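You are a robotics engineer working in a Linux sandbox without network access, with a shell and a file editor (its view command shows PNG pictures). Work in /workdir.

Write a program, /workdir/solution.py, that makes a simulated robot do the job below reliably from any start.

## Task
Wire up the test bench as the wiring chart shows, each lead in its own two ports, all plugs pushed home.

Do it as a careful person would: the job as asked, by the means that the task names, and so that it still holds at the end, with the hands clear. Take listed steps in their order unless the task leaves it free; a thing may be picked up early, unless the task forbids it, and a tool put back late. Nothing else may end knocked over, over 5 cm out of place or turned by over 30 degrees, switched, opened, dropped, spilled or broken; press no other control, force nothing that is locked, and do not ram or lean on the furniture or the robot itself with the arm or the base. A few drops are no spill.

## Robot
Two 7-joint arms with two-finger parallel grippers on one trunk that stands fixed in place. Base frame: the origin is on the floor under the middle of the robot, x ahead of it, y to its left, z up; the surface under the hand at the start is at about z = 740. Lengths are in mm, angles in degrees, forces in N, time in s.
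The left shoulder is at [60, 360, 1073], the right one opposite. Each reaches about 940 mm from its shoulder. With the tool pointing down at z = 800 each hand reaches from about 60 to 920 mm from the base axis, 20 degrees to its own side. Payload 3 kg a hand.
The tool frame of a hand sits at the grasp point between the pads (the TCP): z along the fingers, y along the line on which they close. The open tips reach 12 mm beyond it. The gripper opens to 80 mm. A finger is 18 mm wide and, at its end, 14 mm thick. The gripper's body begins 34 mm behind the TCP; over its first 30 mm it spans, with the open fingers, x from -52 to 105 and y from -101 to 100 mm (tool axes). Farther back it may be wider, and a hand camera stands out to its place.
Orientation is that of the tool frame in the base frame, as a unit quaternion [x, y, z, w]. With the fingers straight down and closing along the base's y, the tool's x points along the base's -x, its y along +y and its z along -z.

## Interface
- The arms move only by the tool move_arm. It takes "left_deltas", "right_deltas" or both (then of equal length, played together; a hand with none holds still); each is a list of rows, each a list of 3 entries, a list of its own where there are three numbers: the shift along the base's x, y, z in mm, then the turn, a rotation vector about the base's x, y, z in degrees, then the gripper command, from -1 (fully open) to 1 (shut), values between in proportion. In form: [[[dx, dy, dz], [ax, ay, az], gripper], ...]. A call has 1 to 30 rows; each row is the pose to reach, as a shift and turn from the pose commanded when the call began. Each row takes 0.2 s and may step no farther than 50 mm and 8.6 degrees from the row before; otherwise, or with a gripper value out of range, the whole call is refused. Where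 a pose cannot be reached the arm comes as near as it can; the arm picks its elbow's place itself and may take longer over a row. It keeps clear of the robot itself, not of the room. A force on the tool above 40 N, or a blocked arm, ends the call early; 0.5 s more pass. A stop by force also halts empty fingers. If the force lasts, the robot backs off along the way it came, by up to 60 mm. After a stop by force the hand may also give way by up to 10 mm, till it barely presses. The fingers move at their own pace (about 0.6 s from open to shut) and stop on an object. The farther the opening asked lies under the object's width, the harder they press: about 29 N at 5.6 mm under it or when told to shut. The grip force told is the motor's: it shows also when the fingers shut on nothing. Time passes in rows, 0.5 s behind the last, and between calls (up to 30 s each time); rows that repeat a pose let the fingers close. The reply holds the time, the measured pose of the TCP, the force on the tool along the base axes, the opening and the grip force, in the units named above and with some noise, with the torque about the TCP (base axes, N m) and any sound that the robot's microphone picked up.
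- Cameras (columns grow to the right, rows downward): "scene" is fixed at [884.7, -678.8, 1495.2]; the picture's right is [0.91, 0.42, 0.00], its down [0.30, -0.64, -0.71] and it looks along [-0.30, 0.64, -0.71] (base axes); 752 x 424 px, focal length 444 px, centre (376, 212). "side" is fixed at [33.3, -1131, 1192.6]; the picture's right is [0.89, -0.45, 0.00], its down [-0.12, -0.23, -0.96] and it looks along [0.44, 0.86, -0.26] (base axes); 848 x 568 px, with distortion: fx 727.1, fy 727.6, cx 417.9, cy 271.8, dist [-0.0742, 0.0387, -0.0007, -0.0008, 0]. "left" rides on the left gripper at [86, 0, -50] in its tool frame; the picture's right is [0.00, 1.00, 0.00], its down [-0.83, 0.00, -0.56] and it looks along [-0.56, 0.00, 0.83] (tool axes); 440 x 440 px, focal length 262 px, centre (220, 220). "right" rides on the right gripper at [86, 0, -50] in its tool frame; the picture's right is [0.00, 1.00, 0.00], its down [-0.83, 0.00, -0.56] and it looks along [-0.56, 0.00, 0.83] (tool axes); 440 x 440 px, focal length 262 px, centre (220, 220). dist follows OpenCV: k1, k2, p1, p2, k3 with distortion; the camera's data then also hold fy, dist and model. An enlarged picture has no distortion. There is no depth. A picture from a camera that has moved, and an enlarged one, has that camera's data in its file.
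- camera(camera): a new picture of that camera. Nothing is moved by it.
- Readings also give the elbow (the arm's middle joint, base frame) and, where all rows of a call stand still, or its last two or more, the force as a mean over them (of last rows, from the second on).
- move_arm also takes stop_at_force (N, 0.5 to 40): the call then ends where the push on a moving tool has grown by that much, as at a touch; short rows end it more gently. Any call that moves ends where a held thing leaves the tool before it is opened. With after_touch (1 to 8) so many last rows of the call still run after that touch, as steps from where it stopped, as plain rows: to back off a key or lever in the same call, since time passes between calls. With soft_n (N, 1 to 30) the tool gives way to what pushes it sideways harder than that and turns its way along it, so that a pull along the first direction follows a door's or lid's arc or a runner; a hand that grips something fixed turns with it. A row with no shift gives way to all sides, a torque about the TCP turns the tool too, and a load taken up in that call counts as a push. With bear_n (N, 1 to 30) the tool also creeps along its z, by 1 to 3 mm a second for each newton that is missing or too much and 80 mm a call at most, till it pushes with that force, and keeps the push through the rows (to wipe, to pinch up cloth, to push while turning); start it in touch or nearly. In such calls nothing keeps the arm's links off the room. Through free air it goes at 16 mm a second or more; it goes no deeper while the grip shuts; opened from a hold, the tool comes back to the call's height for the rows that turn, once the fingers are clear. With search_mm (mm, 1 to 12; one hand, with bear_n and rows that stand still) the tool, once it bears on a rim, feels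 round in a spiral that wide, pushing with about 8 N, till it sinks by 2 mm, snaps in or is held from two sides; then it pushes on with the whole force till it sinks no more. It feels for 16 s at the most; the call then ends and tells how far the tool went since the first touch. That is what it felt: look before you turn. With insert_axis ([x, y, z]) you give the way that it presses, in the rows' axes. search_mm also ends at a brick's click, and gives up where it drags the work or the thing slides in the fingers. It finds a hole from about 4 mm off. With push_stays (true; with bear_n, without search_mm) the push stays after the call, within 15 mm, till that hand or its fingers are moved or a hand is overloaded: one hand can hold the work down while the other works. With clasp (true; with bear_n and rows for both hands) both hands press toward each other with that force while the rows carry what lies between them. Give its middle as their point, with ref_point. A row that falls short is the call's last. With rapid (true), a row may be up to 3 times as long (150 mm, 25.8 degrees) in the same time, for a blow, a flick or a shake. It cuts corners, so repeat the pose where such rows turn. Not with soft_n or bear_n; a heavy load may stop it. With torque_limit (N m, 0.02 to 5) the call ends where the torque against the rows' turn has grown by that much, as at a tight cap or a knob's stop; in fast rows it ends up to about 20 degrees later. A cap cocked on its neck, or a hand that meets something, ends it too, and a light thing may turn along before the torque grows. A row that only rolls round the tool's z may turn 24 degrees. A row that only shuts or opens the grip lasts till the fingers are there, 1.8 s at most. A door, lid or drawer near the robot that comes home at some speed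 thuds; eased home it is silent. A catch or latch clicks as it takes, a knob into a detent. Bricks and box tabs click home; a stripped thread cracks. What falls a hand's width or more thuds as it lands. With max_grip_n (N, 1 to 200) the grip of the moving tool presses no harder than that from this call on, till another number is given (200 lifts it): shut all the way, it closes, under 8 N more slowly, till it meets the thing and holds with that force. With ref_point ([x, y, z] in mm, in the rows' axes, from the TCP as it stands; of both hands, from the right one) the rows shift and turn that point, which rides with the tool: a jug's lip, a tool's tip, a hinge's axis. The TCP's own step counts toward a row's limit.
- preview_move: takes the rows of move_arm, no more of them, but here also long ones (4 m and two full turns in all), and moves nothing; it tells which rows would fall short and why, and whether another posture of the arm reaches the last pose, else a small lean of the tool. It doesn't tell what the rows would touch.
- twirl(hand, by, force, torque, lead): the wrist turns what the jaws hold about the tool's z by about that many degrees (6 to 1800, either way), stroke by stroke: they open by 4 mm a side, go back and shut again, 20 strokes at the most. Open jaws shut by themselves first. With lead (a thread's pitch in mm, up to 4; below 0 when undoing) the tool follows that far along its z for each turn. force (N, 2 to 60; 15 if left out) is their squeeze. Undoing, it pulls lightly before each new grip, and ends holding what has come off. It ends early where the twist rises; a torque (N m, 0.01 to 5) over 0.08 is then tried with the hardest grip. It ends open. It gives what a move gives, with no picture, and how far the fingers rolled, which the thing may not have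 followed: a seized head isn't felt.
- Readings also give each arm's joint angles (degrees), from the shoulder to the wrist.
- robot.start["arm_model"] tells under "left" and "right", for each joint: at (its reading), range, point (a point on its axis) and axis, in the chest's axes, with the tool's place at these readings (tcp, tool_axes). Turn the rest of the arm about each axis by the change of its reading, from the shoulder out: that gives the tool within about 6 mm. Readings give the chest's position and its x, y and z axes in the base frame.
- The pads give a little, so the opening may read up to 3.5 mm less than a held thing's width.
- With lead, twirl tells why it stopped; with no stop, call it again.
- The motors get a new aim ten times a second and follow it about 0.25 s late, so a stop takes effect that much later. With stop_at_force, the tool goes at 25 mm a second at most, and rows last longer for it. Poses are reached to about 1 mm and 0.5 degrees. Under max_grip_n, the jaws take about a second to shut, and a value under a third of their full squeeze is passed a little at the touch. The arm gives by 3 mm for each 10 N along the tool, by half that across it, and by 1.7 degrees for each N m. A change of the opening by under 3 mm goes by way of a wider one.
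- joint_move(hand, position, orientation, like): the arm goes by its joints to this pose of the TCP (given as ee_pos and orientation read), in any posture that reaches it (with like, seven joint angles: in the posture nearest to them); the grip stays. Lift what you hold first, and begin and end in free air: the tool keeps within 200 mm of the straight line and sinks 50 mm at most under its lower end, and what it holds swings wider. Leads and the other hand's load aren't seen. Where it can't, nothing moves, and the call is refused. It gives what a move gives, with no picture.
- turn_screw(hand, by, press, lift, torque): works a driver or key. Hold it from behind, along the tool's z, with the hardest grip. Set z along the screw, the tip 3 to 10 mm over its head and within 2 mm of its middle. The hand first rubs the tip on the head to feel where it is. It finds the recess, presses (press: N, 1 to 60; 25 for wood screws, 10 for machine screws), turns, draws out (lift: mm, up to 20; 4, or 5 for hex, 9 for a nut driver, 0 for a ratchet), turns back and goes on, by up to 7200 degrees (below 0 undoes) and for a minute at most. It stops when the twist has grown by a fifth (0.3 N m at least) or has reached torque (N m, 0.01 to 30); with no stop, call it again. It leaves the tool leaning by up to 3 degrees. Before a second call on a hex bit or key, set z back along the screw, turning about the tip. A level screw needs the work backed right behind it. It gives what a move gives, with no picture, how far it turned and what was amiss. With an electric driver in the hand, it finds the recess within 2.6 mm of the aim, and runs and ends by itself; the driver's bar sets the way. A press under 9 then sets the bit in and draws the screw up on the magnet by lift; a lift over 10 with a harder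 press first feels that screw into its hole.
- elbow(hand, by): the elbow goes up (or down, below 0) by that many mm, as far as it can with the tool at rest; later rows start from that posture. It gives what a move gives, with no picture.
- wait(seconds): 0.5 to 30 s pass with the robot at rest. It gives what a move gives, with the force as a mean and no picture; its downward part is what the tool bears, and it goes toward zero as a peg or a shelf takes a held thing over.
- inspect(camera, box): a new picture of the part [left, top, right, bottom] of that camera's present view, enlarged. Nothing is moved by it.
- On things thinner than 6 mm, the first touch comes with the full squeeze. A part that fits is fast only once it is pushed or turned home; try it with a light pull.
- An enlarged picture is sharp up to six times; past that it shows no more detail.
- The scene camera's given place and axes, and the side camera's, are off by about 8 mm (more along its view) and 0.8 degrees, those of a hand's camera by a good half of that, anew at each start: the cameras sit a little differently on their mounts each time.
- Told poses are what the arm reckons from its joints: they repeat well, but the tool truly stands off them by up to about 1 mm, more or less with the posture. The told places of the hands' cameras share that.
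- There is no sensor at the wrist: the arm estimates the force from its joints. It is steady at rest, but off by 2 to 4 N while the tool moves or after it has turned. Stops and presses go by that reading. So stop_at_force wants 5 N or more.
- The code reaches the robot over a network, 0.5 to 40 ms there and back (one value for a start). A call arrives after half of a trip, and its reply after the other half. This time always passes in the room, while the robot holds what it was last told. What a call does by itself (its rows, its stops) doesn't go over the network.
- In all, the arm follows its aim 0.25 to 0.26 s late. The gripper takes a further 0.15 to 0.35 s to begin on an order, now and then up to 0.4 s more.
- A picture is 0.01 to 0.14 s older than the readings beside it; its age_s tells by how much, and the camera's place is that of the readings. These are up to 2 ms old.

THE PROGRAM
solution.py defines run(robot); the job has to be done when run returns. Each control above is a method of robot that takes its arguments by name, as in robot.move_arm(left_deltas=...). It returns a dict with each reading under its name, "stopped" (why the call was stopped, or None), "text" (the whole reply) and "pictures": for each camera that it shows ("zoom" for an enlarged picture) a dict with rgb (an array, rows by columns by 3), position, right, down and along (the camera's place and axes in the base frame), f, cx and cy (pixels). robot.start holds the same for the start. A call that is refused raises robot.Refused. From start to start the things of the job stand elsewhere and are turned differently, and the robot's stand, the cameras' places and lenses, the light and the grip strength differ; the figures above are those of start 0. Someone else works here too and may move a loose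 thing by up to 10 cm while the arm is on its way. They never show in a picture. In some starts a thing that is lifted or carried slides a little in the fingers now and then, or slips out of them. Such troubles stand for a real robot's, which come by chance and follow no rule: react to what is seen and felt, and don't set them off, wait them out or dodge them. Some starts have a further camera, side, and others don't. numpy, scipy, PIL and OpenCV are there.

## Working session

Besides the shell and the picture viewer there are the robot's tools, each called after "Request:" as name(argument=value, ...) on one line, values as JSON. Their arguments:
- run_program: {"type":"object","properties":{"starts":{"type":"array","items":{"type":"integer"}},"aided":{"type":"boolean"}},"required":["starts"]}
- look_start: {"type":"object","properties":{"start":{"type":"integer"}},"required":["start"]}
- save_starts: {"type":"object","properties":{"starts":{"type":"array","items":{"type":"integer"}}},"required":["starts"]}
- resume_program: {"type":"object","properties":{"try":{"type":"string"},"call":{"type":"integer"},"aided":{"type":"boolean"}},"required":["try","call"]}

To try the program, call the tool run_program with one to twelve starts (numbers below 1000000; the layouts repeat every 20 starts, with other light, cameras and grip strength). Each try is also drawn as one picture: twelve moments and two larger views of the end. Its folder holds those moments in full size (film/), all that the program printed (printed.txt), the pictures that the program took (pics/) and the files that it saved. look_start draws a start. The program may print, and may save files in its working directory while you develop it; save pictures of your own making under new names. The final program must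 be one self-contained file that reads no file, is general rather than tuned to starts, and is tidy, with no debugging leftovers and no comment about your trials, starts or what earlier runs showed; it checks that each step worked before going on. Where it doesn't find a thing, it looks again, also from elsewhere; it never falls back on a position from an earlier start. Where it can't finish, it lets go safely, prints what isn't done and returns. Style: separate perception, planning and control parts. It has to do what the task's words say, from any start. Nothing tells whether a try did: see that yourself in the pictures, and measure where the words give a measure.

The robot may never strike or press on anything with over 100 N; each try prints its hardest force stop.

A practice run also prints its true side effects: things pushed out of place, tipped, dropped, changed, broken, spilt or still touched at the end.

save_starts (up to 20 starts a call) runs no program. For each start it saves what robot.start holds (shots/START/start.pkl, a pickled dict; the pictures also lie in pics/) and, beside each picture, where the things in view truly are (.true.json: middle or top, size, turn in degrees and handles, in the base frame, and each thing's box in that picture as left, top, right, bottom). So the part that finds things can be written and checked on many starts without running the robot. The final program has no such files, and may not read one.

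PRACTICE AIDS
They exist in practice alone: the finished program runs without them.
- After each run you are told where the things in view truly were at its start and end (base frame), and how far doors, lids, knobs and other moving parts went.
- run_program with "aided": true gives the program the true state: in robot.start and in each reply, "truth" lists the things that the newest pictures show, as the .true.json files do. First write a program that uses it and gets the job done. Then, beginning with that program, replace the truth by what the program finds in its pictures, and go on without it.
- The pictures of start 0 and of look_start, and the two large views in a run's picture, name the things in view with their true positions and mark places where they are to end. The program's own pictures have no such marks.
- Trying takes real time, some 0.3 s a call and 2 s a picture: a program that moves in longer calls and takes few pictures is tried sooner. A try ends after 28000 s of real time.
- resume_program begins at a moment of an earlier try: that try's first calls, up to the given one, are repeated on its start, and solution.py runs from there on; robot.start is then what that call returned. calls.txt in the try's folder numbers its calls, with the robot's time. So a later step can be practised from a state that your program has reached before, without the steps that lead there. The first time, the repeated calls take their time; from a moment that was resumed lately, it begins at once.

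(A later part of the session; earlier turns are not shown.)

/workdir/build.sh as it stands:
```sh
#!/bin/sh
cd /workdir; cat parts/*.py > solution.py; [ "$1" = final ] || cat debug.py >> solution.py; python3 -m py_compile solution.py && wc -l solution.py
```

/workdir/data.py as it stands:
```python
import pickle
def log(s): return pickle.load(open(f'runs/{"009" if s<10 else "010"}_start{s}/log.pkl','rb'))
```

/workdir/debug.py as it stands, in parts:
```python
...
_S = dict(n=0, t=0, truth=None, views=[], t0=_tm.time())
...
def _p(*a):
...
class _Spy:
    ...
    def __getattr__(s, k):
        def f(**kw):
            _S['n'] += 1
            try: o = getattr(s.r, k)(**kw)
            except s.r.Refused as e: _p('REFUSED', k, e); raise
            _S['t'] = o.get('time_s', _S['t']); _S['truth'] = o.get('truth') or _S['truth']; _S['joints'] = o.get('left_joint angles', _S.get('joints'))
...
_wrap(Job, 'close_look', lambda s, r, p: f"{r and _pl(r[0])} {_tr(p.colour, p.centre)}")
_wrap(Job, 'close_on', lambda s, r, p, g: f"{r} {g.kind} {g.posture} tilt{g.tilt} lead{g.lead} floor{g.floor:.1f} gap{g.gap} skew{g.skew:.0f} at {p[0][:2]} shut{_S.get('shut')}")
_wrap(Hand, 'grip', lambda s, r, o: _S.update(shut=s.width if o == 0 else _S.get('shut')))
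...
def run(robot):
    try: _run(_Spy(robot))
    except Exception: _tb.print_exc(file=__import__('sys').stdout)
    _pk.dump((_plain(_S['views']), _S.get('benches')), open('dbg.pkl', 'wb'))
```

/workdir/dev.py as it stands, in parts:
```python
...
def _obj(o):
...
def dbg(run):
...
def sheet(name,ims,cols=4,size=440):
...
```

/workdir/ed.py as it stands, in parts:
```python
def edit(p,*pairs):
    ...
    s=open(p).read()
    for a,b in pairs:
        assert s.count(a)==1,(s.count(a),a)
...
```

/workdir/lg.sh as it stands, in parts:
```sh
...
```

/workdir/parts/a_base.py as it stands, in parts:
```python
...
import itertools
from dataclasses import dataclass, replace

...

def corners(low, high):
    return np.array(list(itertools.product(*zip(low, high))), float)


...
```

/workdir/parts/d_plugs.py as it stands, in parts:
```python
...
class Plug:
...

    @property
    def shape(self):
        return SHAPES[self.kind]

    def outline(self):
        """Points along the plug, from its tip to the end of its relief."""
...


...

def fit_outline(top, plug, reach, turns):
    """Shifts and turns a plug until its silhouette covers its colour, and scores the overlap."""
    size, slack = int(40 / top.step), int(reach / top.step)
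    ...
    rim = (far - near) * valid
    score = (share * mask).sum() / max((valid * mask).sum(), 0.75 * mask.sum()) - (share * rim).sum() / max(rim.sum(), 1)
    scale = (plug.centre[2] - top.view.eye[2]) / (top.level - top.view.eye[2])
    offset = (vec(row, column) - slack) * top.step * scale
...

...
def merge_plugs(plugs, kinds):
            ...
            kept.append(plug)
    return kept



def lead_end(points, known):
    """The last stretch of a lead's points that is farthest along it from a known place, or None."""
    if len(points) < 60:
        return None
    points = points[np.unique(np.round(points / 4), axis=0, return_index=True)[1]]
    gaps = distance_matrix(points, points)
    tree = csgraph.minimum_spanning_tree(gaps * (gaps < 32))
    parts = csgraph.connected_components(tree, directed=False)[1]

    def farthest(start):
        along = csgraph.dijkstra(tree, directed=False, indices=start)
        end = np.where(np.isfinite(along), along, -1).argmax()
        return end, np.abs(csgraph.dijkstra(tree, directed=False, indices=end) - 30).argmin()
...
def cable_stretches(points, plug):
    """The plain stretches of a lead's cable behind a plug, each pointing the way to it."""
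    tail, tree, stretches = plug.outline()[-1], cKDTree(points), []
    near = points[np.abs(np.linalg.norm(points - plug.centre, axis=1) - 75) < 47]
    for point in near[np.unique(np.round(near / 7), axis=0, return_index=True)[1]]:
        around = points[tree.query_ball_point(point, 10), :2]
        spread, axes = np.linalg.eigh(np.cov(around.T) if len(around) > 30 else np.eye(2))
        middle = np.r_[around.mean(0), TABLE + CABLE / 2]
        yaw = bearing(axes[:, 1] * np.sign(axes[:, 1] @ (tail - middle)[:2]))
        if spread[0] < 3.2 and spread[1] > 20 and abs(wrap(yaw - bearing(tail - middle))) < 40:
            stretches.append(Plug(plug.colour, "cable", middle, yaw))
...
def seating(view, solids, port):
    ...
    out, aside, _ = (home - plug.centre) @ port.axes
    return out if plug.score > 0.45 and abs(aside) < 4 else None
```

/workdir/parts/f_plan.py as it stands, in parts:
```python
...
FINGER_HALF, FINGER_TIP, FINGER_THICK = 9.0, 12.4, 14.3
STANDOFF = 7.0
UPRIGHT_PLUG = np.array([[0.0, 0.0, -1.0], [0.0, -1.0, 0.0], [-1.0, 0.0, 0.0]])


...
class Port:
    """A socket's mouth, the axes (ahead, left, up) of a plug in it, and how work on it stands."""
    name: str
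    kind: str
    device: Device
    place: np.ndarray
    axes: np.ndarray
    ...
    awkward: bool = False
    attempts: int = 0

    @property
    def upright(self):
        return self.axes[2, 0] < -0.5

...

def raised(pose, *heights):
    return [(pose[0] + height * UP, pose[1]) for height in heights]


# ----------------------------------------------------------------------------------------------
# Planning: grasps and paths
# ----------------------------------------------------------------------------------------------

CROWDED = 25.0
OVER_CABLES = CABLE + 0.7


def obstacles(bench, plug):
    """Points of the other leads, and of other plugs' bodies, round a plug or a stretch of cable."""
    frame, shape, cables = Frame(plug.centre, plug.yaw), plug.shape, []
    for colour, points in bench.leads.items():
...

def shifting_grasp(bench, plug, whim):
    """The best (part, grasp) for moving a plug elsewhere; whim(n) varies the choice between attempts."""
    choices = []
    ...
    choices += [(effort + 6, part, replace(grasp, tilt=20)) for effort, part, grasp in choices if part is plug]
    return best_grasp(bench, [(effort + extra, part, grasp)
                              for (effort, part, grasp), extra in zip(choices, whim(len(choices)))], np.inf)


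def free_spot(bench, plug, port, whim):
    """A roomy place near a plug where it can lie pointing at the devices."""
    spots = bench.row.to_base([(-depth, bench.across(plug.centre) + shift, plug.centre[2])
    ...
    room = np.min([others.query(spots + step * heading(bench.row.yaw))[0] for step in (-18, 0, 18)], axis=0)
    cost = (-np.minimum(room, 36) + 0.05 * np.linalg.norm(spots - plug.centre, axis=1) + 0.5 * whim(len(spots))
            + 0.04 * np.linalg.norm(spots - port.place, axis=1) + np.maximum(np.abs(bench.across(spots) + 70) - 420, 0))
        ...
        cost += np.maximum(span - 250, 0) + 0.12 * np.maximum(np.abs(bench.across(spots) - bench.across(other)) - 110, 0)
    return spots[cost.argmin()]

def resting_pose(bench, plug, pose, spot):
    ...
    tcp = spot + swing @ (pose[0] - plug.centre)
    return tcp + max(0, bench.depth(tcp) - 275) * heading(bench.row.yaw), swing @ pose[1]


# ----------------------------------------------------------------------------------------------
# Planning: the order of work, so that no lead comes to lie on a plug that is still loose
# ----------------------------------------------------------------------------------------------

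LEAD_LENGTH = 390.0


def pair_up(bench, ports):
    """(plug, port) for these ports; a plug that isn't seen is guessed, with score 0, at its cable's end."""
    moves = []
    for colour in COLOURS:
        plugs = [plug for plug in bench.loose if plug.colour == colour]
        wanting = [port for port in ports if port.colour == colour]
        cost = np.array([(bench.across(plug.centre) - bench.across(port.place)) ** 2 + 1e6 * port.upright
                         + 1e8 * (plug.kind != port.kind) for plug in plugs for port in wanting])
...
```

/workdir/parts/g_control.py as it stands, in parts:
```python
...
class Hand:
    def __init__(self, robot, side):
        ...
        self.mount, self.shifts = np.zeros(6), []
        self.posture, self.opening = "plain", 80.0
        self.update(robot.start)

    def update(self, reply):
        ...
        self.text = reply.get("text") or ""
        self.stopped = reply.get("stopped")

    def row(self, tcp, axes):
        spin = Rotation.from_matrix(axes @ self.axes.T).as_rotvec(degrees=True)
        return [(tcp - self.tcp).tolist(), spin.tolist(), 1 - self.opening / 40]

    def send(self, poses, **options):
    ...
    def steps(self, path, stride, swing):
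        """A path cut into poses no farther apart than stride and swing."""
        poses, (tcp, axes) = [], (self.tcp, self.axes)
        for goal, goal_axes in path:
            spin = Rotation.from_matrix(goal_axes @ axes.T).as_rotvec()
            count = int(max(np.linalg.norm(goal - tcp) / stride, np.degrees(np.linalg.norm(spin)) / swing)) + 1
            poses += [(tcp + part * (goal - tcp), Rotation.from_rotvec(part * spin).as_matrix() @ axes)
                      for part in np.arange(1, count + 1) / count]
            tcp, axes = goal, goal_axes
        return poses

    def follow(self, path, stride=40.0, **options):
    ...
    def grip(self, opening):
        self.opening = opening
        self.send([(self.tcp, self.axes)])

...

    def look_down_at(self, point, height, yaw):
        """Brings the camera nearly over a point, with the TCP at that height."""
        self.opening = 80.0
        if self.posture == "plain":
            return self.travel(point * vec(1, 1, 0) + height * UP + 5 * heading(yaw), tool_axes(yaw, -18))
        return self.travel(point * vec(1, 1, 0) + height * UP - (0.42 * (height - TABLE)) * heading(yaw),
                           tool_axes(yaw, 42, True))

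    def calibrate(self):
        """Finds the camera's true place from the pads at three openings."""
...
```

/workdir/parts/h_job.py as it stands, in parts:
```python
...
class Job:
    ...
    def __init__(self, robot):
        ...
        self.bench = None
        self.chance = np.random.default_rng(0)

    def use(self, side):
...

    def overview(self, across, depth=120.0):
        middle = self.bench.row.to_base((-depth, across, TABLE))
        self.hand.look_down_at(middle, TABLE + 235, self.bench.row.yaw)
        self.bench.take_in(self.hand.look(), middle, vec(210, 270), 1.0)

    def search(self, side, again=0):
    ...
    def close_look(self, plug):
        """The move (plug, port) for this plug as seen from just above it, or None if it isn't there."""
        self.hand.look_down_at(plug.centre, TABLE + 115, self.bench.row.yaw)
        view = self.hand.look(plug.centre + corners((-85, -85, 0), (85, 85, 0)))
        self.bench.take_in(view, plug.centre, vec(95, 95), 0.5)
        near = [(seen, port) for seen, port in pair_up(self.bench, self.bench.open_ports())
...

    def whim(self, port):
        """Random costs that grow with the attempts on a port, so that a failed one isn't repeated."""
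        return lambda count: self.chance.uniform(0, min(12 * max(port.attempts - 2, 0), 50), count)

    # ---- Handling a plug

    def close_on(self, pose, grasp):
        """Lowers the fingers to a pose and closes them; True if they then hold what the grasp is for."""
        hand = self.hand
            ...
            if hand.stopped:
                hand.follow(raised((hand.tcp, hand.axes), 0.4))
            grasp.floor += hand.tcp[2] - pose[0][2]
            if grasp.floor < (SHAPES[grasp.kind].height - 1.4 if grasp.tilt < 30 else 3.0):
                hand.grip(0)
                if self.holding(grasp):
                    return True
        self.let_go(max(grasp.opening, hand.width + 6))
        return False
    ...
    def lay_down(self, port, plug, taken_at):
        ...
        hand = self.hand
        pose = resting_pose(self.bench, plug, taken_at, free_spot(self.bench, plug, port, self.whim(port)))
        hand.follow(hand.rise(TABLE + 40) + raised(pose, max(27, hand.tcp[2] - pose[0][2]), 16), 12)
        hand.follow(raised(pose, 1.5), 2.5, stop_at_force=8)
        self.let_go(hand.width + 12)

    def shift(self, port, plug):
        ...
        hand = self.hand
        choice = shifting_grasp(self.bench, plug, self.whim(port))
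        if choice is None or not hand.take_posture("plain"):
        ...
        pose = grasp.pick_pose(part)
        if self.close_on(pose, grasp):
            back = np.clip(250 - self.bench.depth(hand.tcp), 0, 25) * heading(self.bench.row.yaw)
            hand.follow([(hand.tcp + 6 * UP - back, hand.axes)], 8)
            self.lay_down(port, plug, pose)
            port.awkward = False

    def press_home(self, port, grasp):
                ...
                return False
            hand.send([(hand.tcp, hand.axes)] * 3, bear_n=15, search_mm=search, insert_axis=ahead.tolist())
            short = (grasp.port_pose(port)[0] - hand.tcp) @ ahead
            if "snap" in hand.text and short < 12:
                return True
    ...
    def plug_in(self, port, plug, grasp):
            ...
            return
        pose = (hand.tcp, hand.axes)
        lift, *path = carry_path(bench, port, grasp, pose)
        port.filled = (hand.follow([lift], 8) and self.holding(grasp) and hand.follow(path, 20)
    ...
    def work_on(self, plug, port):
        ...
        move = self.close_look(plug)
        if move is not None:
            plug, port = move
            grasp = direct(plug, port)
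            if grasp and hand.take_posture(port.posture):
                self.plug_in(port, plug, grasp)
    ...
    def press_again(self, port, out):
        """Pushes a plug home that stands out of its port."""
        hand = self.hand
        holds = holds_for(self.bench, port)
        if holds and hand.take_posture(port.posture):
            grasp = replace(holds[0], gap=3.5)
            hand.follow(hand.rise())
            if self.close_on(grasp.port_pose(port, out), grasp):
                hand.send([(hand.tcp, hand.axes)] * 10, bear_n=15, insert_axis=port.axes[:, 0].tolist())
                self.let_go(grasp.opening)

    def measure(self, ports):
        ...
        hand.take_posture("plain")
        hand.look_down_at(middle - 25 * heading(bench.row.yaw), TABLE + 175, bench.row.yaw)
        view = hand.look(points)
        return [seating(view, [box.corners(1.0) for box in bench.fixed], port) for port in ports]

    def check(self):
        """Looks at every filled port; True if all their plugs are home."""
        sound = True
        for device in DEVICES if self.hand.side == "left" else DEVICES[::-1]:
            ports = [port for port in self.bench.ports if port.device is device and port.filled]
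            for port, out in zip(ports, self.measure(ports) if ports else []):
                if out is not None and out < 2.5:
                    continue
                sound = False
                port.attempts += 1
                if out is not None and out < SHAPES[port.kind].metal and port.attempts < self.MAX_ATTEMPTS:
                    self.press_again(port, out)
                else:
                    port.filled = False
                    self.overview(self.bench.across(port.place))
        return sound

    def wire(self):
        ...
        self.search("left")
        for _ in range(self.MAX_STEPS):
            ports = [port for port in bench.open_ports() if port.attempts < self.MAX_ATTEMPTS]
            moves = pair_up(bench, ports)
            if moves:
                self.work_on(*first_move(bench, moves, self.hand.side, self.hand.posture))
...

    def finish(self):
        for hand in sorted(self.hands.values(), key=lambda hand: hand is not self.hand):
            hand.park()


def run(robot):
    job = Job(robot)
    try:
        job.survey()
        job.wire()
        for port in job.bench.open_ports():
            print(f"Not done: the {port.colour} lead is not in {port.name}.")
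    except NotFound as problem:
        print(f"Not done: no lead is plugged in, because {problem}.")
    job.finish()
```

View /workdir/v/sv.png

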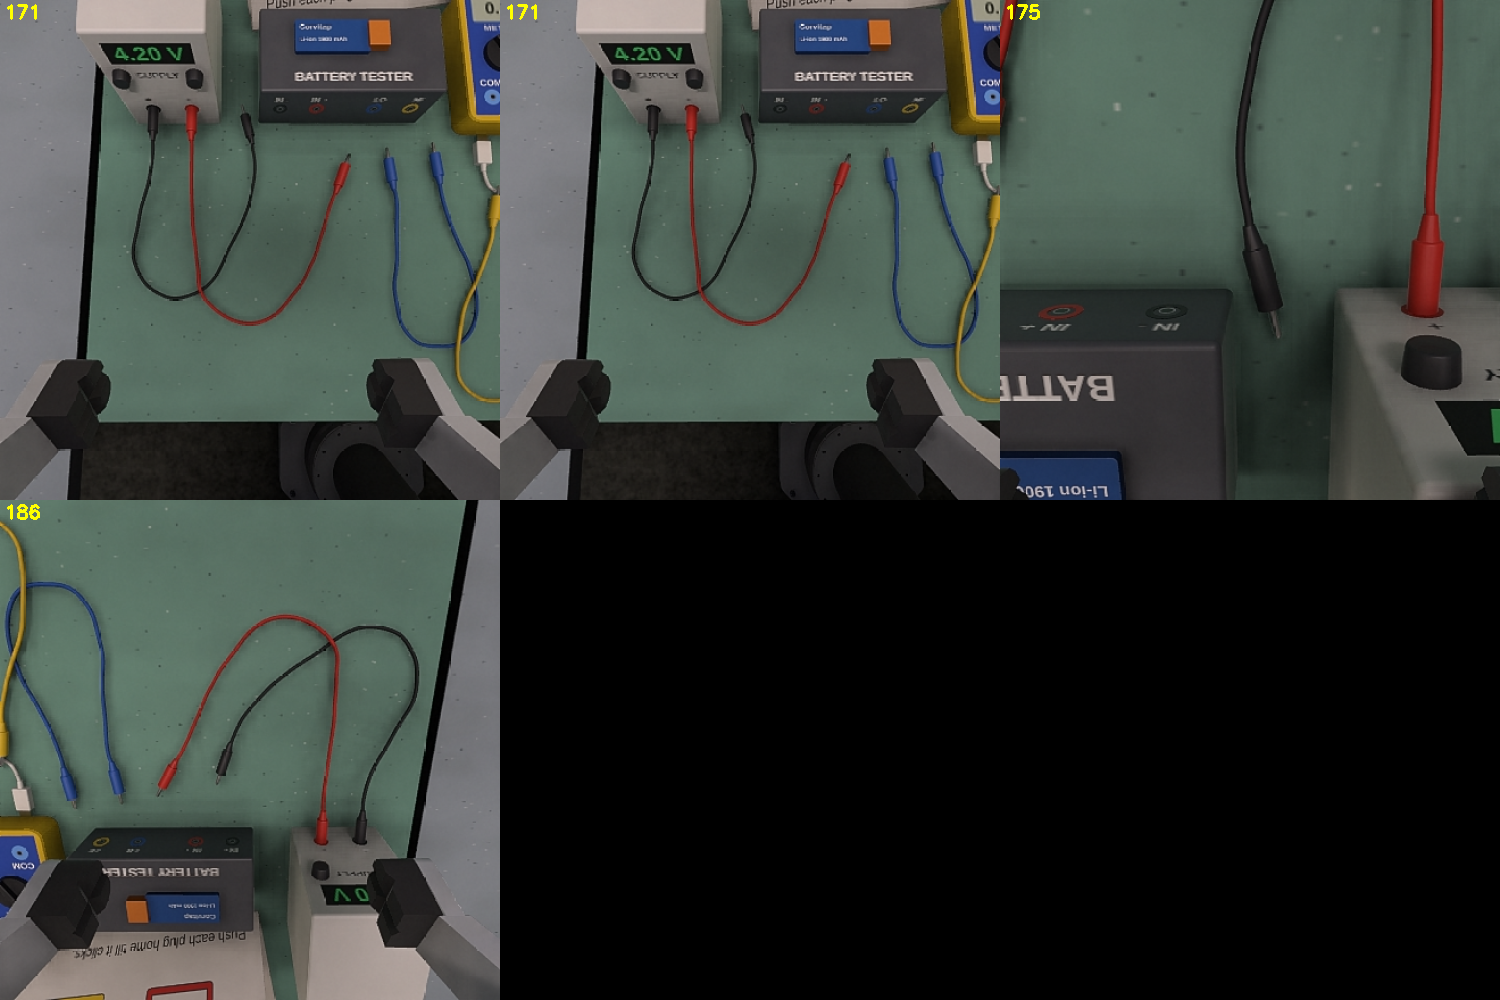

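```bash
cd /workdir && cat t7.py | head -60; cat > t18.py <<'EOF'
exec(open('/workdir/dev.py').read())
import re
# colour of plug bodies (top face) relative to the background at successful close looks
rows={c:[] for c in COLOURS}
for d in sorted(glob.glob('runs/013_*')+glob.glob('runs/012_*')):
    V,B=dbg(d[5:]+'/../'+d[5:]) if 0 else (None,None)
    V0,B0=pickle.load(open(d+'/dbg.pkl','rb')); V={n:_obj(v) for n,sd,v,t in V0}
    for l in open(d+'/log.txt'):
        m=re.match(r'\[(\d+) t\d+\] close_look (\w+)/(\w) \[\s*([-\d.]+)\s+([-\d.]+)\s*\] (-?\d+) s([\d.]+)',l)
        if not m or float(m[7])<0.55: continue
        n=int(m[1]);c=m[2];p=vec(float(m[4]),float(m[5]),747);v=V[n]
        top=TopMap(v,p[:2]-95,p[:2]+95,0.5,745.)
        ratio=np.log((top.rgb+8.)/(top._background()+8.))
        pts=Frame(p,float(m[6])).to_base([(a,b,0) for a in range(-8,9,2) for b in (-4,-2,0,2,4)])
        cells=top.cell(pts); r=np.stack([pick(ratio[...,k],cells) for k in range(3)],-1)
        s=np.median(np.c_[r[:,0]-r[:,1],r[:,2]-r[:,1],r[:,1]],0)
        rows[c].append(s)
for c in COLOURS:
    a=np.array(rows[c]);w=vec(1,1,.55);t=vec(*TINTS[c])*w
    print(c,len(a),'tint',TINTS[c],'mean',a.mean(0),'sd',a.std(0),'amount',np.percentile((a*w)@t/(t@t),[0,10,50,90,100]))
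EOF
python3 t18.py
```

```text
from dev import *
T=pickle.load(open('truth.pkl','rb'));rows=pickle.load(open('rows.pkl','rb'))
def solids(row): return [Frame(row+(0,d.row_y,0),0).to_base(corners(np.array(a)-2,np.array(b)+2)) for d in DEVICES for a,b in d.solids]
def draw(top,plugs):
    im=top.rgb.copy();im[~top.valid]//=2
    for p in plugs:
        o=top.cell(p.outline());cv2.arrowedLine(im,tuple(o[-1].round().astype(int)),tuple(o[0].round().astype(int)),(255,0,255),1)
    im=np.ascontiguousarray(im[::-1,::-1])
    for p in plugs:
        u=np.array(im.shape[1::-1])-top.cell(p.centre);cv2.putText(im,p.colour[:3]+p.kind[-1].upper()+'%d'%(p.score*100),tuple((u+(6,0)).astype(int)),0,.35,(0,0,0),1)
    return im
if __name__=='__main__':
  E=[];ims=[];tt=time.time()
  for s in range(20):
    V=views(s);r=rows[s];msg=[]
    for k in (0,1,6,7):
        y=V[k].eye[1];top=TopMap(V[k],(r[0]-270,max(y-230,r[1]-560)),(r[0],y+230),1.,745,solids(r))
        P=[p for c in COLOURS for p in find_plugs(top,c,KINDS[c])]
        if s in (5,17): ims.append(draw(top,P))
        for t in T[s]:
            c=np.array(t['centre'],float);u=top.cell(c).round().astype(int)
            if (u<25).any() or u[0]>top.valid.shape[1]-25 or u[1]>=top.valid.shape[0] or not top.valid[u[1]-22:u[1]+10,u[0]-10:u[0]+10].all(): continue
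            kind={11:'banana',16:'usb-a',12:'usb-c'}[int(t['size'][0])];sh=SHAPES[kind];c=c+heading(t['yaw']+90)*(sh.relief-sh.metal)/2
            m=[p for p in P if p.colour==t['name'][:-5] and np.linalg.norm((p.centre-c)[:2])<12]
            if not m: msg.append(f'MISS {k} {t["name"]}');continue
            p=m[0];E.append([k,*(p.centre-c)[:2],wrap(p.yaw-t['yaw']-90),p.score])
            if p.kind!=kind or abs(E[-1][3])>12: msg.append(f'BAD {k} {t["name"]} {kind} {p.kind} {E[-1][3]:.0f}')
        for p in P:
            if p.colour in COLOURS[:5] and not any(t['name'][:-5]==p.colour and np.linalg.norm(p.centre[:2]-t['centre'][:2])<14 for t in T[s]): msg.append(f'FP {k} {p.colour} {p.score:.2f}')
        msg.append(''.join(p.colour[0]+p.kind[-1].upper()+'%d '%(p.score*100) for p in P if p.colour in COLOURS[5:]) if k>5 else '')
    print(s,[m for m in msg if m])
  E=np.array(E);print(E.mean(0),E.std(0),np.percentile(E[:,4],[0,2,10,50]),time.time()-tt)
  save('a',mont(ims,4,1))Traceback (most recent call last):
  File "/workdir/t18.py", line 7, in <module>
    V0,B0=pickle.load(open(d+'/dbg.pkl','rb')); V={n:_obj(v) for n,sd,v,t in V0}
                      ~~~~^^^^^^^^^^^^^^^^^^^
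FileNotFoundError: [Errno 2] No such file or directory: 'runs/012_start0/dbg.pkl'
```

```bash
cd /workdir && ls runs/*/dbg.pkl | tr '\n' ' '; sed -i "s#sorted(glob.glob('runs/013_\*')+glob.glob('runs/012_\*'))#sorted(f[:-8] for f in glob.glob('runs/01[13]_*/dbg.pkl'))#" t18.py && python3 t18.py
```

```text
runs/011_start0/dbg.pkl runs/013_start0/dbg.pkl runs/013_start1/dbg.pkl runs/013_start13/dbg.pkl runs/013_start14/dbg.pkl runs/013_start18/dbg.pkl runs/013_start7/dbg.pkl Traceback (most recent call last):
  File "/workdir/t18.py", line 8, in <module>
    for l in open(d+'/log.txt'):
             ~~~~^^^^^^^^^^^^^^
FileNotFoundError: [Errno 2] No such file or directory: 'runs/011_start0/log.txt'
```

```bash
cd /workdir && sed -i "s#01\[13\]#013#" t18.py && python3 t18.py
```

```text
black 15 tint (0.25, 0.12, -0.88) mean [ 0.24  0.11 -0.91] sd [0.01 0.01 0.09] amount [0.75 0.95 1.03 1.09 1.11]
red 13 tint (1.33, 0.0, -0.76) mean [ 1.34 -0.01 -0.88] sd [0.04 0.01 0.06] amount [0.99 0.99 1.02 1.06 1.08]
blue 18 tint (-0.17, 0.64, -0.34) mean [-0.19  0.64 -0.44] sd [0.03 0.02 0.05] amount [0.9  1.01 1.04 1.07 1.1 ]
yellow 13 tint (0.43, -1.0, 0.26) mean [ 0.44 -1.1   0.2 ] sd [0.01 0.05 0.03] amount [1.   1.03 1.1  1.12 1.15]
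white 14 tint (0.28, 0.08, 0.44) mean [0.29 0.08 0.43] sd [0.01 0.01 0.08] amount [0.88 0.98 0.99 1.03 1.23]
green 33 tint (-0.42, -0.48, -0.1) mean [-0.4  -0.41  0.01] sd [0.04 0.02 0.05] amount [0.72 0.84 0.9  0.94 1.03]
orange 30 tint (0.9, -0.62, -0.14) mean [ 0.8  -0.64 -0.14] sd [0.03 0.02 0.06] amount [0.88 0.89 0.94 0.97 0.98]
```

```bash
cd /workdir && ./lg.sh 013_start13 140 | grep measure | head -8; cat > t19.py <<'EOF'
exec(open('/workdir/dev.py').read())
V,B=dbg('013_start13');bench=B[max(B)]
import re
ns=[int(re.match(r'\[(\d+)',l)[1]) for l in open('runs/013_start13/log.txt') if "measure [('phone" in l]
v=V[ns[0]][0];ims=[('view',v.rgb)]
for port in bench.ports[-3:]:
    home = port.place - SHAPES[port.kind].length / 2 * port.axes[:, 0]
    top = TopMap(v, home[:2] - 70, home[:2] + 70, 0.5, home[2], [b.corners(1.) for b in bench.fixed])
    plug = fit_outline(top, Plug(port.colour, port.kind, home, bearing(port.axes[:, 0])), 8, (-3, 0, 3))
    im=top.rgb.copy();im[~top.valid]//=2
    ims+=[(f'{port.colour} {plug.score:.2f}',im),('share',np.repeat((top.share[port.colour]*255).astype(np.uint8)[...,None],3,2))]
    if port.colour=='white': ims.append(('bg',top._background().astype(np.uint8)))
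sheet('a',ims,4,360)
EOF
python3 t19.py
```

```text
[302 t528] measure [('supply -', -0.5), ('supply +', 0.0)]
[304 t531] measure [('tester IN-', -2.0), ('tester IN+', -0.5), ('tester LO', -0.0), ('tester HI', -1.5)]
[306 t535] measure [('meter COM', 0.0), ('meter V', 0.0)]
[309 t543] measure [('charger 1', -0.5), ('charger 2', 0.0), ('charger 3', 0.5)]
[311 t546] measure [('phone A', None), ('phone B', 1.0), ('phone C', 1.0)]
[436 t716] measure [('phone B', 1.0), ('phone C', 0.5)]
[438 t719] measure [('charger 1', -0.5), ('charger 2', 0.0), ('charger 3', 0.5)]
[441 t728] measure [('meter COM', 0.0), ('meter V', 0.0)]
```

View /workdir/v/a.png

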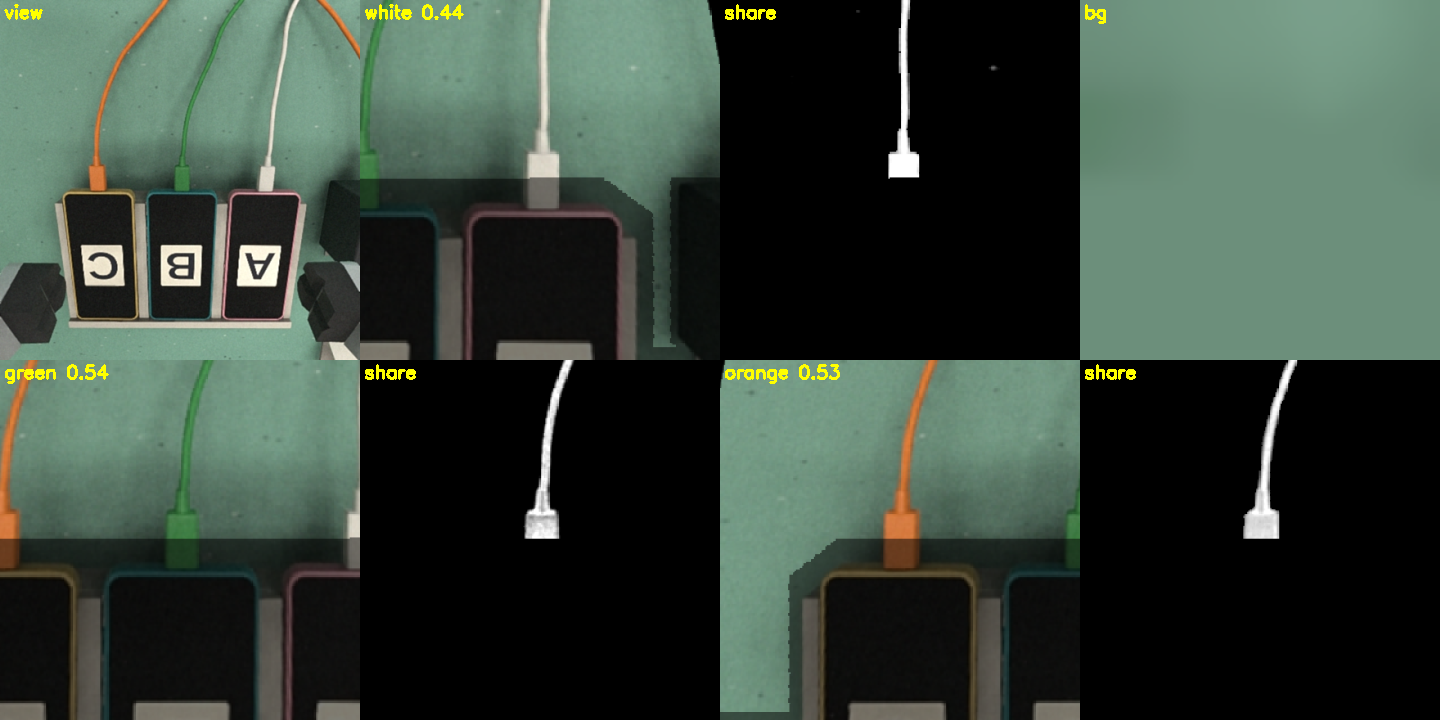

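```bash
cd /workdir && cp -r parts parts_v2 && grep -h "pop" runs/013_start0/log.txt | head -3 && cat > e1.py <<'EOF'
from ed import edit
edit('d',
('''def fit_outline(top, plug, reach, turns):
    """Shifts and turns a plug until its silhouette covers its colour, and scores the overlap."""''',
'''def fit_outline(top, plug, reach, turns, shown=0.75):
    """Shifts and turns a plug until its silhouette covers its colour, and scores the overlap.

    The score falls where less than the part `shown` of the silhouette is in view.
    """'''),
('''    score = (share * mask).sum() / max((valid * mask).sum(), 0.75 * mask.sum()) - (share * rim).sum() / max(rim.sum(), 1)
''','''    score = ((share * mask).sum() / max((valid * mask).sum(), shown * mask.sum())
             - (share * rim).sum() / max(rim.sum(), 1))
'''),
('''    return kept



def lead_end(points, known):
    """The last stretch of a lead's points that is farthest along it from a known place, or None."""
    if len(points) < 60:
        return None
    points = points[np.unique(np.round(points / 4), axis=0, return_index=True)[1]]
    gaps = distance_matrix(points, points)
    tree = csgraph.minimum_spanning_tree(gaps * (gaps < 32))
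    parts''','''    return kept


def lead_tree(points):
    """Some of a lead's points, and the tree that joins them along the lead and over short gaps."""
    nodes = points[np.unique(np.round(points / 4), axis=0, return_index=True)[1]]
    gaps = distance_matrix(nodes, nodes)
    return nodes, csgraph.minimum_spanning_tree(gaps * (gaps < 32))


def lead_end(points, known):
    """The last stretch of a lead's points that is farthest along it from a known place, or None."""
    if len(points) < 60:
        return None
    points, tree = lead_tree(points)
    parts'''),
('''    tail, tree, stretches = plug.outline()[-1], cKDTree(points), []
    near = points[np.abs(np.linalg.norm(points - plug.centre, axis=1) - 75) < 47]
    for point in near[np.unique(np.round(near / 7), axis=0, return_index=True)[1]]:
        around = points[tree.query_ball_point(point, 10), :2]
''','''    if len(points) < 60:
        return []
    nodes, tree = lead_tree(points)
    straight = np.linalg.norm(nodes - plug.centre, axis=1)
    along = csgraph.dijkstra(tree, directed=False, indices=straight.argmin())
    near = nodes[(straight > 28) & (straight < 135) & (along < 1.6 * straight + 15)]
    tail, stretches = plug.outline()[-1], []
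    for point in near[np.unique(np.round(near / 6), axis=0, return_index=True)[1]]:
        around = points[np.linalg.norm(points - point, axis=1) < 10, :2]
'''),
("abs(wrap(yaw - bearing(tail - middle))) < 40","abs(wrap(yaw - bearing(tail - middle))) < 50"),
("home, bearing(port.axes[:, 0])), 8, (-3, 0, 3))","home, bearing(port.axes[:, 0])), 8, (-3, 0, 3), 0.35)"),
("if plug.score > 0.45 and abs(aside) < 4 else None","if plug.score > 0.4 and abs(aside) < 4 else None"),
)
edit('a',("from dataclasses import dataclass, replace","from dataclasses import dataclass, field, replace"),
('''def corners(low, high):''','''def between(first, last, parts):
    """The poses, each (place, axes), at these parts of the way from one pose to another."""
    spin = Rotation.from_matrix(last[1] @ first[1].T).as_rotvec()
    return [(first[0] + part * (last[0] - first[0]), Rotation.from_rotvec(part * spin).as_matrix() @ first[1])
            for part in parts]


def corners(low, high):'''))
edit('f',
('''    """A socket's mouth, the axes (ahead, left, up) of a plug in it, and how work on it stands."""''',
'''    """A socket's mouth, the axes (ahead, left, up) of a plug in it, and how work on it stands.

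    awkward: its plug can't be taken as it lies; tried: where its lead was taken to be shifted;
    flush: how far its plug seems to stand out when it has been felt to be home.
    """'''),
('''    attempts: int = 0

''','''    attempts: int = 0
    tried: list = field(default_factory=list)
    flush: float = 0.0

'''),
('''def raised(pose, *heights):
    return [(pose[0] + height * UP, pose[1]) for height in heights]
''','''def raised(pose, *heights):
    return [(pose[0] + height * UP, pose[1]) for height in heights]


def viewing_pose(bench, point, height, posture):
    """Has the camera nearly over a point, with the open hand that far above the table or safely higher."""
    ahead = heading(bench.row.yaw)
    for height in range(height, height + 100, 12):
        place = vec(point[0], point[1], TABLE + height)
        pose = ((place + 5 * ahead, tool_axes(bench.row.yaw, -18)) if posture == "plain" else
                (place - 0.42 * height * ahead, tool_axes(bench.row.yaw, 42, True)))
        if is_clear(bench.solids(), raised(pose, -15, 0, 20), 80.0):
            break
    return pose
'''),
('''def shifting_grasp(bench, plug, whim):
    """The best (part, grasp) for moving a plug elsewhere; whim(n) varies the choice between attempts."""''',
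'''def repetition(port, places, reach):
    """For each place, how often the port's lead has been taken within about that reach of it."""
    gaps = distance_matrix(np.asarray(places)[:, :2], np.reshape(port.tried, (-1, 3))[:, :2])
    return np.exp(-(gaps / reach) ** 2).sum(1)


def shifting_grasp(bench, plug, port):
    """The best (part, grasp) for moving a plug elsewhere, by its body or its cable, or None."""'''),
('''    return best_grasp(bench, [(effort + extra, part, grasp)
                              for (effort, part, grasp), extra in zip(choices, whim(len(choices)))], np.inf)


def free_spot(bench, plug, port, whim):
    """A roomy place near a plug where it can lie pointing at the devices."""''',
'''    choices = [(effort + 45 * repetition(port, [grasp.pick_pose(part)[0]], 16)[0], part, grasp)
               for effort, part, grasp in choices]
    return best_grasp(bench, choices, np.inf)


def free_spots(bench, plug, port):
    """Places near a plug where it can lie pointing at the devices, the roomiest first."""'''),
("+ 0.5 * whim(len(spots))","+ 12 * repetition(port, spots, 25)"),
("    return spots[cost.argmin()]","    return spots[cost.argsort()]"),
('''    return tcp + max(0, bench.depth(tcp) - 275) * heading(bench.row.yaw), swing @ pose[1]
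''','''    return tcp + max(0, bench.depth(tcp) - 275) * heading(bench.row.yaw), swing @ pose[1]


def resting_path(bench, plug, port, taken_at, start):
    """The way from start to just above a free spot that keeps the hand clear and the lead slack."""
    other = bench.other_end(plug.colour, plug)
    slack = LEAD_LENGTH - 40 - np.linalg.norm(taken_at[0] - plug.centre)
    height = max(27, start[0][2] - taken_at[0][2])
    first = (start[0] + (taken_at[0][2] + height - start[0][2]) * UP, start[1])
    for spot in free_spots(bench, plug, port)[:150:2]:
        pose = resting_pose(bench, plug, taken_at, spot)
        last, near = raised(pose, height, 16)
        if ((other is None or np.linalg.norm(pose[0] - other) < slack)
                and is_clear(bench.solids(), between(first, last, (0.25, 0.5, 0.75, 1)) + [pose], 28.0)):
            return [first, last, near]
    return [first] + raised(taken_at, height, 16)
'''),
('''STANDOFF = 7.0
''','''STANDOFF = 7.0
LEAD_LENGTH = 390.0
'''),
('''LEAD_LENGTH = 390.0


def pair_up''','''def pair_up'''),
)
edit('g',
('''        self.posture, self.opening = "plain", 80.0
''','''        self.posture, self.opening = "plain", 80.0
        self.heard_pop = False
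'''),
('''        self.stopped = reply.get("stopped")
''','''        self.stopped = reply.get("stopped")
        self.heard_pop |= self.heard("pop")

    def heard(self, sound):
        return any("heard" in line and sound in line for line in self.text.splitlines())
'''),
('''        poses, (tcp, axes) = [], (self.tcp, self.axes)
        for goal, goal_axes in path:
            spin = Rotation.from_matrix(goal_axes @ axes.T).as_rotvec()
            count = int(max(np.linalg.norm(goal - tcp) / stride, np.degrees(np.linalg.norm(spin)) / swing)) + 1
            poses += [(tcp + part * (goal - tcp), Rotation.from_rotvec(part * spin).as_matrix() @ axes)
                      for part in np.arange(1, count + 1) / count]
            tcp, axes = goal, goal_axes
        return poses
''','''        poses = []
        for first, last in zip([self.pose] + path, path):
            spin = np.degrees(Rotation.from_matrix(last[1] @ first[1].T).magnitude())
            count = int(max(np.linalg.norm(last[0] - first[0]) / stride, spin / swing)) + 1
            poses += between(first, last, np.arange(1, count + 1) / count)
        return poses
'''),
('''    def row(self, tcp, axes):''','''    @property
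    def pose(self):
        return self.tcp, self.axes

    def row(self, tcp, axes):'''),
("self.send([(self.tcp, self.axes)])","self.send([self.pose])"),
('''    def look_down_at(self, point, height, yaw):
        """Brings the camera nearly over a point, with the TCP at that height."""
        self.opening = 80.0
        if self.posture == "plain":
            return self.travel(point * vec(1, 1, 0) + height * UP + 5 * heading(yaw), tool_axes(yaw, -18))
        return self.travel(point * vec(1, 1, 0) + height * UP - (0.42 * (height - TABLE)) * heading(yaw),
                           tool_axes(yaw, 42, True))

''',''),
)
edit('h',
('''        self.chance = np.random.default_rng(0)
''',''),
('''    def overview(self, across, depth=120.0):
        middle = self.bench.row.to_base((-depth, across, TABLE))
        self.hand.look_down_at(middle, TABLE + 235, self.bench.row.yaw)
        self.bench.take_in(self.hand.look(), middle, vec(210, 270), 1.0)
''','''    def look_down_at(self, point, height, points=None):
        self.hand.opening = 80.0
        self.hand.travel(*viewing_pose(self.bench, point, height, self.hand.posture))
        return self.hand.look(points)

    def overview(self, across, depth=120.0):
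        middle = self.bench.row.to_base((-depth, across, TABLE))
        self.bench.take_in(self.look_down_at(middle, 235), middle, vec(210, 270), 1.0)
'''),
('''        self.hand.look_down_at(plug.centre, TABLE + 115, self.bench.row.yaw)
        view = self.hand.look(plug.centre + corners((-85, -85, 0), (85, 85, 0)))
''','''        view = self.look_down_at(plug.centre, 115, plug.centre + corners((-85, -85, 0), (85, 85, 0)))
'''),
('''    def whim(self, port):
        """Random costs that grow with the attempts on a port, so that a failed one isn't repeated."""
        return lambda count: self.chance.uniform(0, min(12 * max(port.attempts - 2, 0), 50), count)

''',''),
('''    def close_on(self, pose, grasp):
        """Lowers the fingers to a pose and closes them; True if they then hold what the grasp is for."""''',
'''    def close_on(self, pose, grasp, squarely=True):
        """Lowers the fingers to a pose and closes them; True if they then hold what the grasp is for."""'''),
('''                hand.follow(raised((hand.tcp, hand.axes), 0.4))
            grasp.floor += hand.tcp[2] - pose[0][2]
            if grasp.floor < (SHAPES[grasp.kind].height - 1.4 if grasp.tilt < 30 else 3.0):
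                hand.grip(0)
                if self.holding(grasp):
                    return True
''','''                hand.follow(raised(hand.pose, 0.4))
            grasp.floor += hand.tcp[2] - pose[0][2]
            if not squarely or grasp.floor < (SHAPES[grasp.kind].height - 1.4 if grasp.tilt < 30 else 3.0):
                hand.grip(0)
                if self.holding(grasp) if squarely else 0.9 < hand.width < SHAPES[grasp.kind].held + 4:
                    return True
'''),
('''        pose = resting_pose(self.bench, plug, taken_at, free_spot(self.bench, plug, port, self.whim(port)))
        hand.follow(hand.rise(TABLE + 40) + raised(pose, max(27, hand.tcp[2] - pose[0][2]), 16), 12)
        hand.follow(raised(pose, 1.5), 2.5, stop_at_force=8)
''','''        path = resting_path(self.bench, plug, port, taken_at, hand.pose)
        if hand.follow(path, 12):
            hand.follow(raised(path[-1], -14.5), 2.5, stop_at_force=8)
'''),
("shifting_grasp(self.bench, plug, self.whim(port))","shifting_grasp(self.bench, plug, port)"),
('''        if self.close_on(pose, grasp):
            back = np.clip(250 - self.bench.depth(hand.tcp), 0, 25) * heading(self.bench.row.yaw)
            hand.follow([(hand.tcp + 6 * UP - back, hand.axes)], 8)
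            self.lay_down(port, plug, pose)
            port.awkward = False
''','''        port.tried.append(pose[0])
        if self.close_on(pose, grasp, squarely=False):
            back = np.clip(250 - self.bench.depth(hand.tcp), 0, 25) * heading(self.bench.row.yaw)
            hand.follow([(hand.tcp + 6 * UP - back, hand.axes)], 8)
            self.lay_down(port, plug, pose)
            port.awkward = False
'''),
("hand.send([(hand.tcp, hand.axes)] * 3,","hand.send([hand.pose] * 3,"),
('if "snap" in hand.text and short < 12:','if hand.heard("snap") and short < 12:'),
("        pose = (hand.tcp, hand.axes)\n","        pose = hand.pose\n"),
('''        if move is not None:
            plug, port = move
''','''        if move is not None:
            move[1].attempts += move[1] is not port
            plug, port = move
'''),
('''        """Pushes a plug home that stands out of its port."""
        hand = self.hand
        holds = holds_for(self.bench, port)
        if holds and hand.take_posture(port.posture):
            grasp = replace(holds[0], gap=3.5)
            hand.follow(hand.rise())
            if self.close_on(grasp.port_pose(port, out), grasp):
                hand.send([(hand.tcp, hand.axes)] * 10, bear_n=15, insert_axis=port.axes[:, 0].tolist())
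                self.let_go(grasp.opening)
''','''        """Pushes a plug home that seems to stand out of its port; False if the fingers find none there."""
        hand, holds = self.hand, holds_for(self.bench, port)
        if not holds or not hand.take_posture(port.posture):
            return True
        grasp = replace(holds[0], gap=3.5)
        hand.follow(hand.rise())
        if not self.close_on(grasp.port_pose(port, out), grasp):
            return False
        hand.send([hand.pose] * 10, bear_n=15, insert_axis=port.axes[:, 0].tolist())
        if not hand.heard("snap") and out < 4.5:
            port.flush = out
        self.let_go(grasp.opening)
        return True
'''),
('''        hand.look_down_at(middle - 25 * heading(bench.row.yaw), TABLE + 175, bench.row.yaw)
        view = hand.look(points)
''','''        view = self.look_down_at(middle - 25 * heading(bench.row.yaw), 175, points)
'''),
('''        sound = True
        for device''','''        sound = True
        for hand in self.hands.values():
            hand.heard_pop = False
        for device'''),
('''                if out is not None and out < 2.5:
                    continue
                sound = False
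                port.attempts += 1
                if out is not None and out < SHAPES[port.kind].metal and port.attempts < self.MAX_ATTEMPTS:
                    self.press_again(port, out)
                else:
                    port.filled = False
                    self.overview(self.bench.across(port.place))
''','''                if out is not None and out < port.flush + 2.5:
                    continue
                sound = False
                port.attempts += 1
                port.filled = (out is not None and out < SHAPES[port.kind].metal
                               and port.attempts < self.MAX_ATTEMPTS and self.press_again(port, out))
                if not port.filled:
                    self.overview(self.bench.across(port.place))
'''),
('''        for _ in range(self.MAX_STEPS):
''','''        for _ in range(self.MAX_STEPS):
            if any(hand.heard_pop for hand in self.hands.values()):
                self.check()
'''),
('''    def finish(self):
        for hand in sorted(self.hands.values(), key=lambda hand: hand is not self.hand):
            hand.park()
''','''    def finish(self):
        """Lets go, if anything is still held, and takes both hands away from the bench."""
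        if self.hand is not None and self.hand.opening == 0:
            self.let_go(self.hand.width + 8)
        for hand in sorted(self.hands.values(), key=lambda hand: hand is not self.hand):
            hand.park()
'''),
('''        job.wire()
        for port in job.bench.open_ports():
            print(f"Not done: the {port.colour} lead is not in {port.name}.")
    except NotFound as problem:
        print(f"Not done: no lead is plugged in, because {problem}.")
    job.finish()''','''        job.wire()
    except (NotFound, robot.Refused) as problem:
        print(f"Stopped early: {problem}.")
    job.finish()
    if job.bench is None:
        print("Not done: no lead is plugged in.")
    for port in job.bench.open_ports() if job.bench else []:
        print(f"Not done: the {port.colour} lead is not in {port.name}.")'''),
)
edit('debug.py',
("            _S['n'] += 1\n","            _S['n'] += 1\n            if _tm.time() - _S['t0'] > 1500: _p('RESULT timeout'); raise TimeoutError\n"),
("lambda s, r, p, g: f\"{r} {g.kind}","lambda s, r, p, g, *a: f\"{r} {g.kind}"),
("    except Exception: _tb","    except TimeoutError: pass\n    except Exception: _tb"))
EOF
python3 e1.py && ./build.sh && python3 t19.py && cat t17.py
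```

```text
[243 t409]   ~ move_arm heard: pop
[256 t429]   ~ move_arm heard: pop
[578 t955]   ~ move_arm heard: pop
1679 solution.py
exec(open('/workdir/dev.py').read())
rows=pickle.load(open('rows.pkl','rb'))
cols=['black','red','black','red','blue','yellow','blue','yellow','white','green','orange','white','green','orange']
for s in map(int,sys.argv[1:]):
    t=time.time();V=views(s);r=rows[s]-(3,0,0);row=Frame(r,0.)
    bench=Bench(row,{d.name:Frame(r+(0,d.row_y,0),0.) for d in DEVICES},Frame(r+(170,-50,0),0.),cols)
    for k in (6,7,1,0): bench.take_in(V[k],vec(r[0]-120,V[k].eye[1],740),vec(210,270),1.)
    t1=time.time();out=[];mode=('left','plain')
    mv=pair_up(bench,bench.open_ports());pl,po=first_move(bench,mv,*mode);t2=time.time()
    for pl,po in mv:
        g=plugging_grasp(bench,pl,po) if pl.score else None
        if g: out.append(f"{po.name.split()[1]}"+('^' if g.floor>2 else ''))
        else:
            c=shifting_grasp(bench,pl,lambda n:np.zeros(n));out.append(f"[{po.name.split()[1]} {'guess' if not pl.score else ''} d{bench.depth(pl.centre):.0f} "+(f"{c[1].kind[0]}{c[1].lead:.0f} {np.linalg.norm(c[0].centre-pl.centre):.0f} c{crowding(*c,*obstacles(bench,c[0])):.0f}]" if c else 'NONE]'))
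    print(s,len(bench.loose),'first',first_move(bench,mv,*mode)[1].name,' '.join(out),f'{t1-t:.0f} {t2-t1:.1f} {time.time()-t2:.0f}',flush=True)
```

```bash
cd /workdir && python3 - <<'EOF'
from ed import edit
edit('t17.py',("c=shifting_grasp(bench,pl,lambda n:np.zeros(n));","c=shifting_grasp(bench,pl,po);pp=c and c[1].pick_pose(c[0]);w=c and resting_path(bench,pl,po,pp,(pp[0]+6*UP,pp[1]));out.append(str(w and (w[-1][0]-pp[0]).round()));"))
EOF
python3 t17.py 0 3 5 17
```

```text
0 12 first supply + IN- - IN+ + LO^ COM V HI A [-26. -72.  16.] [1 guess d54 c9 30 c0] 2^ B C^ [40. -2. 16.] [3 guess d278 c9 32 c0] 3 0.4 1
3 14 first supply + - IN- IN+ + COM LO V HI 1 A B 2^ C 3 2 0.3 1
5 14 first tester LO - IN- IN+ + LO COM V HI 1 A 2 B C 3 2 0.3 1
17 14 first tester LO - IN- + IN+ LO [-72.  77.  16.] [COM  d97 b6 0 c7] HI V 1 A 2^ B^ C 3 2 0.3 1
```

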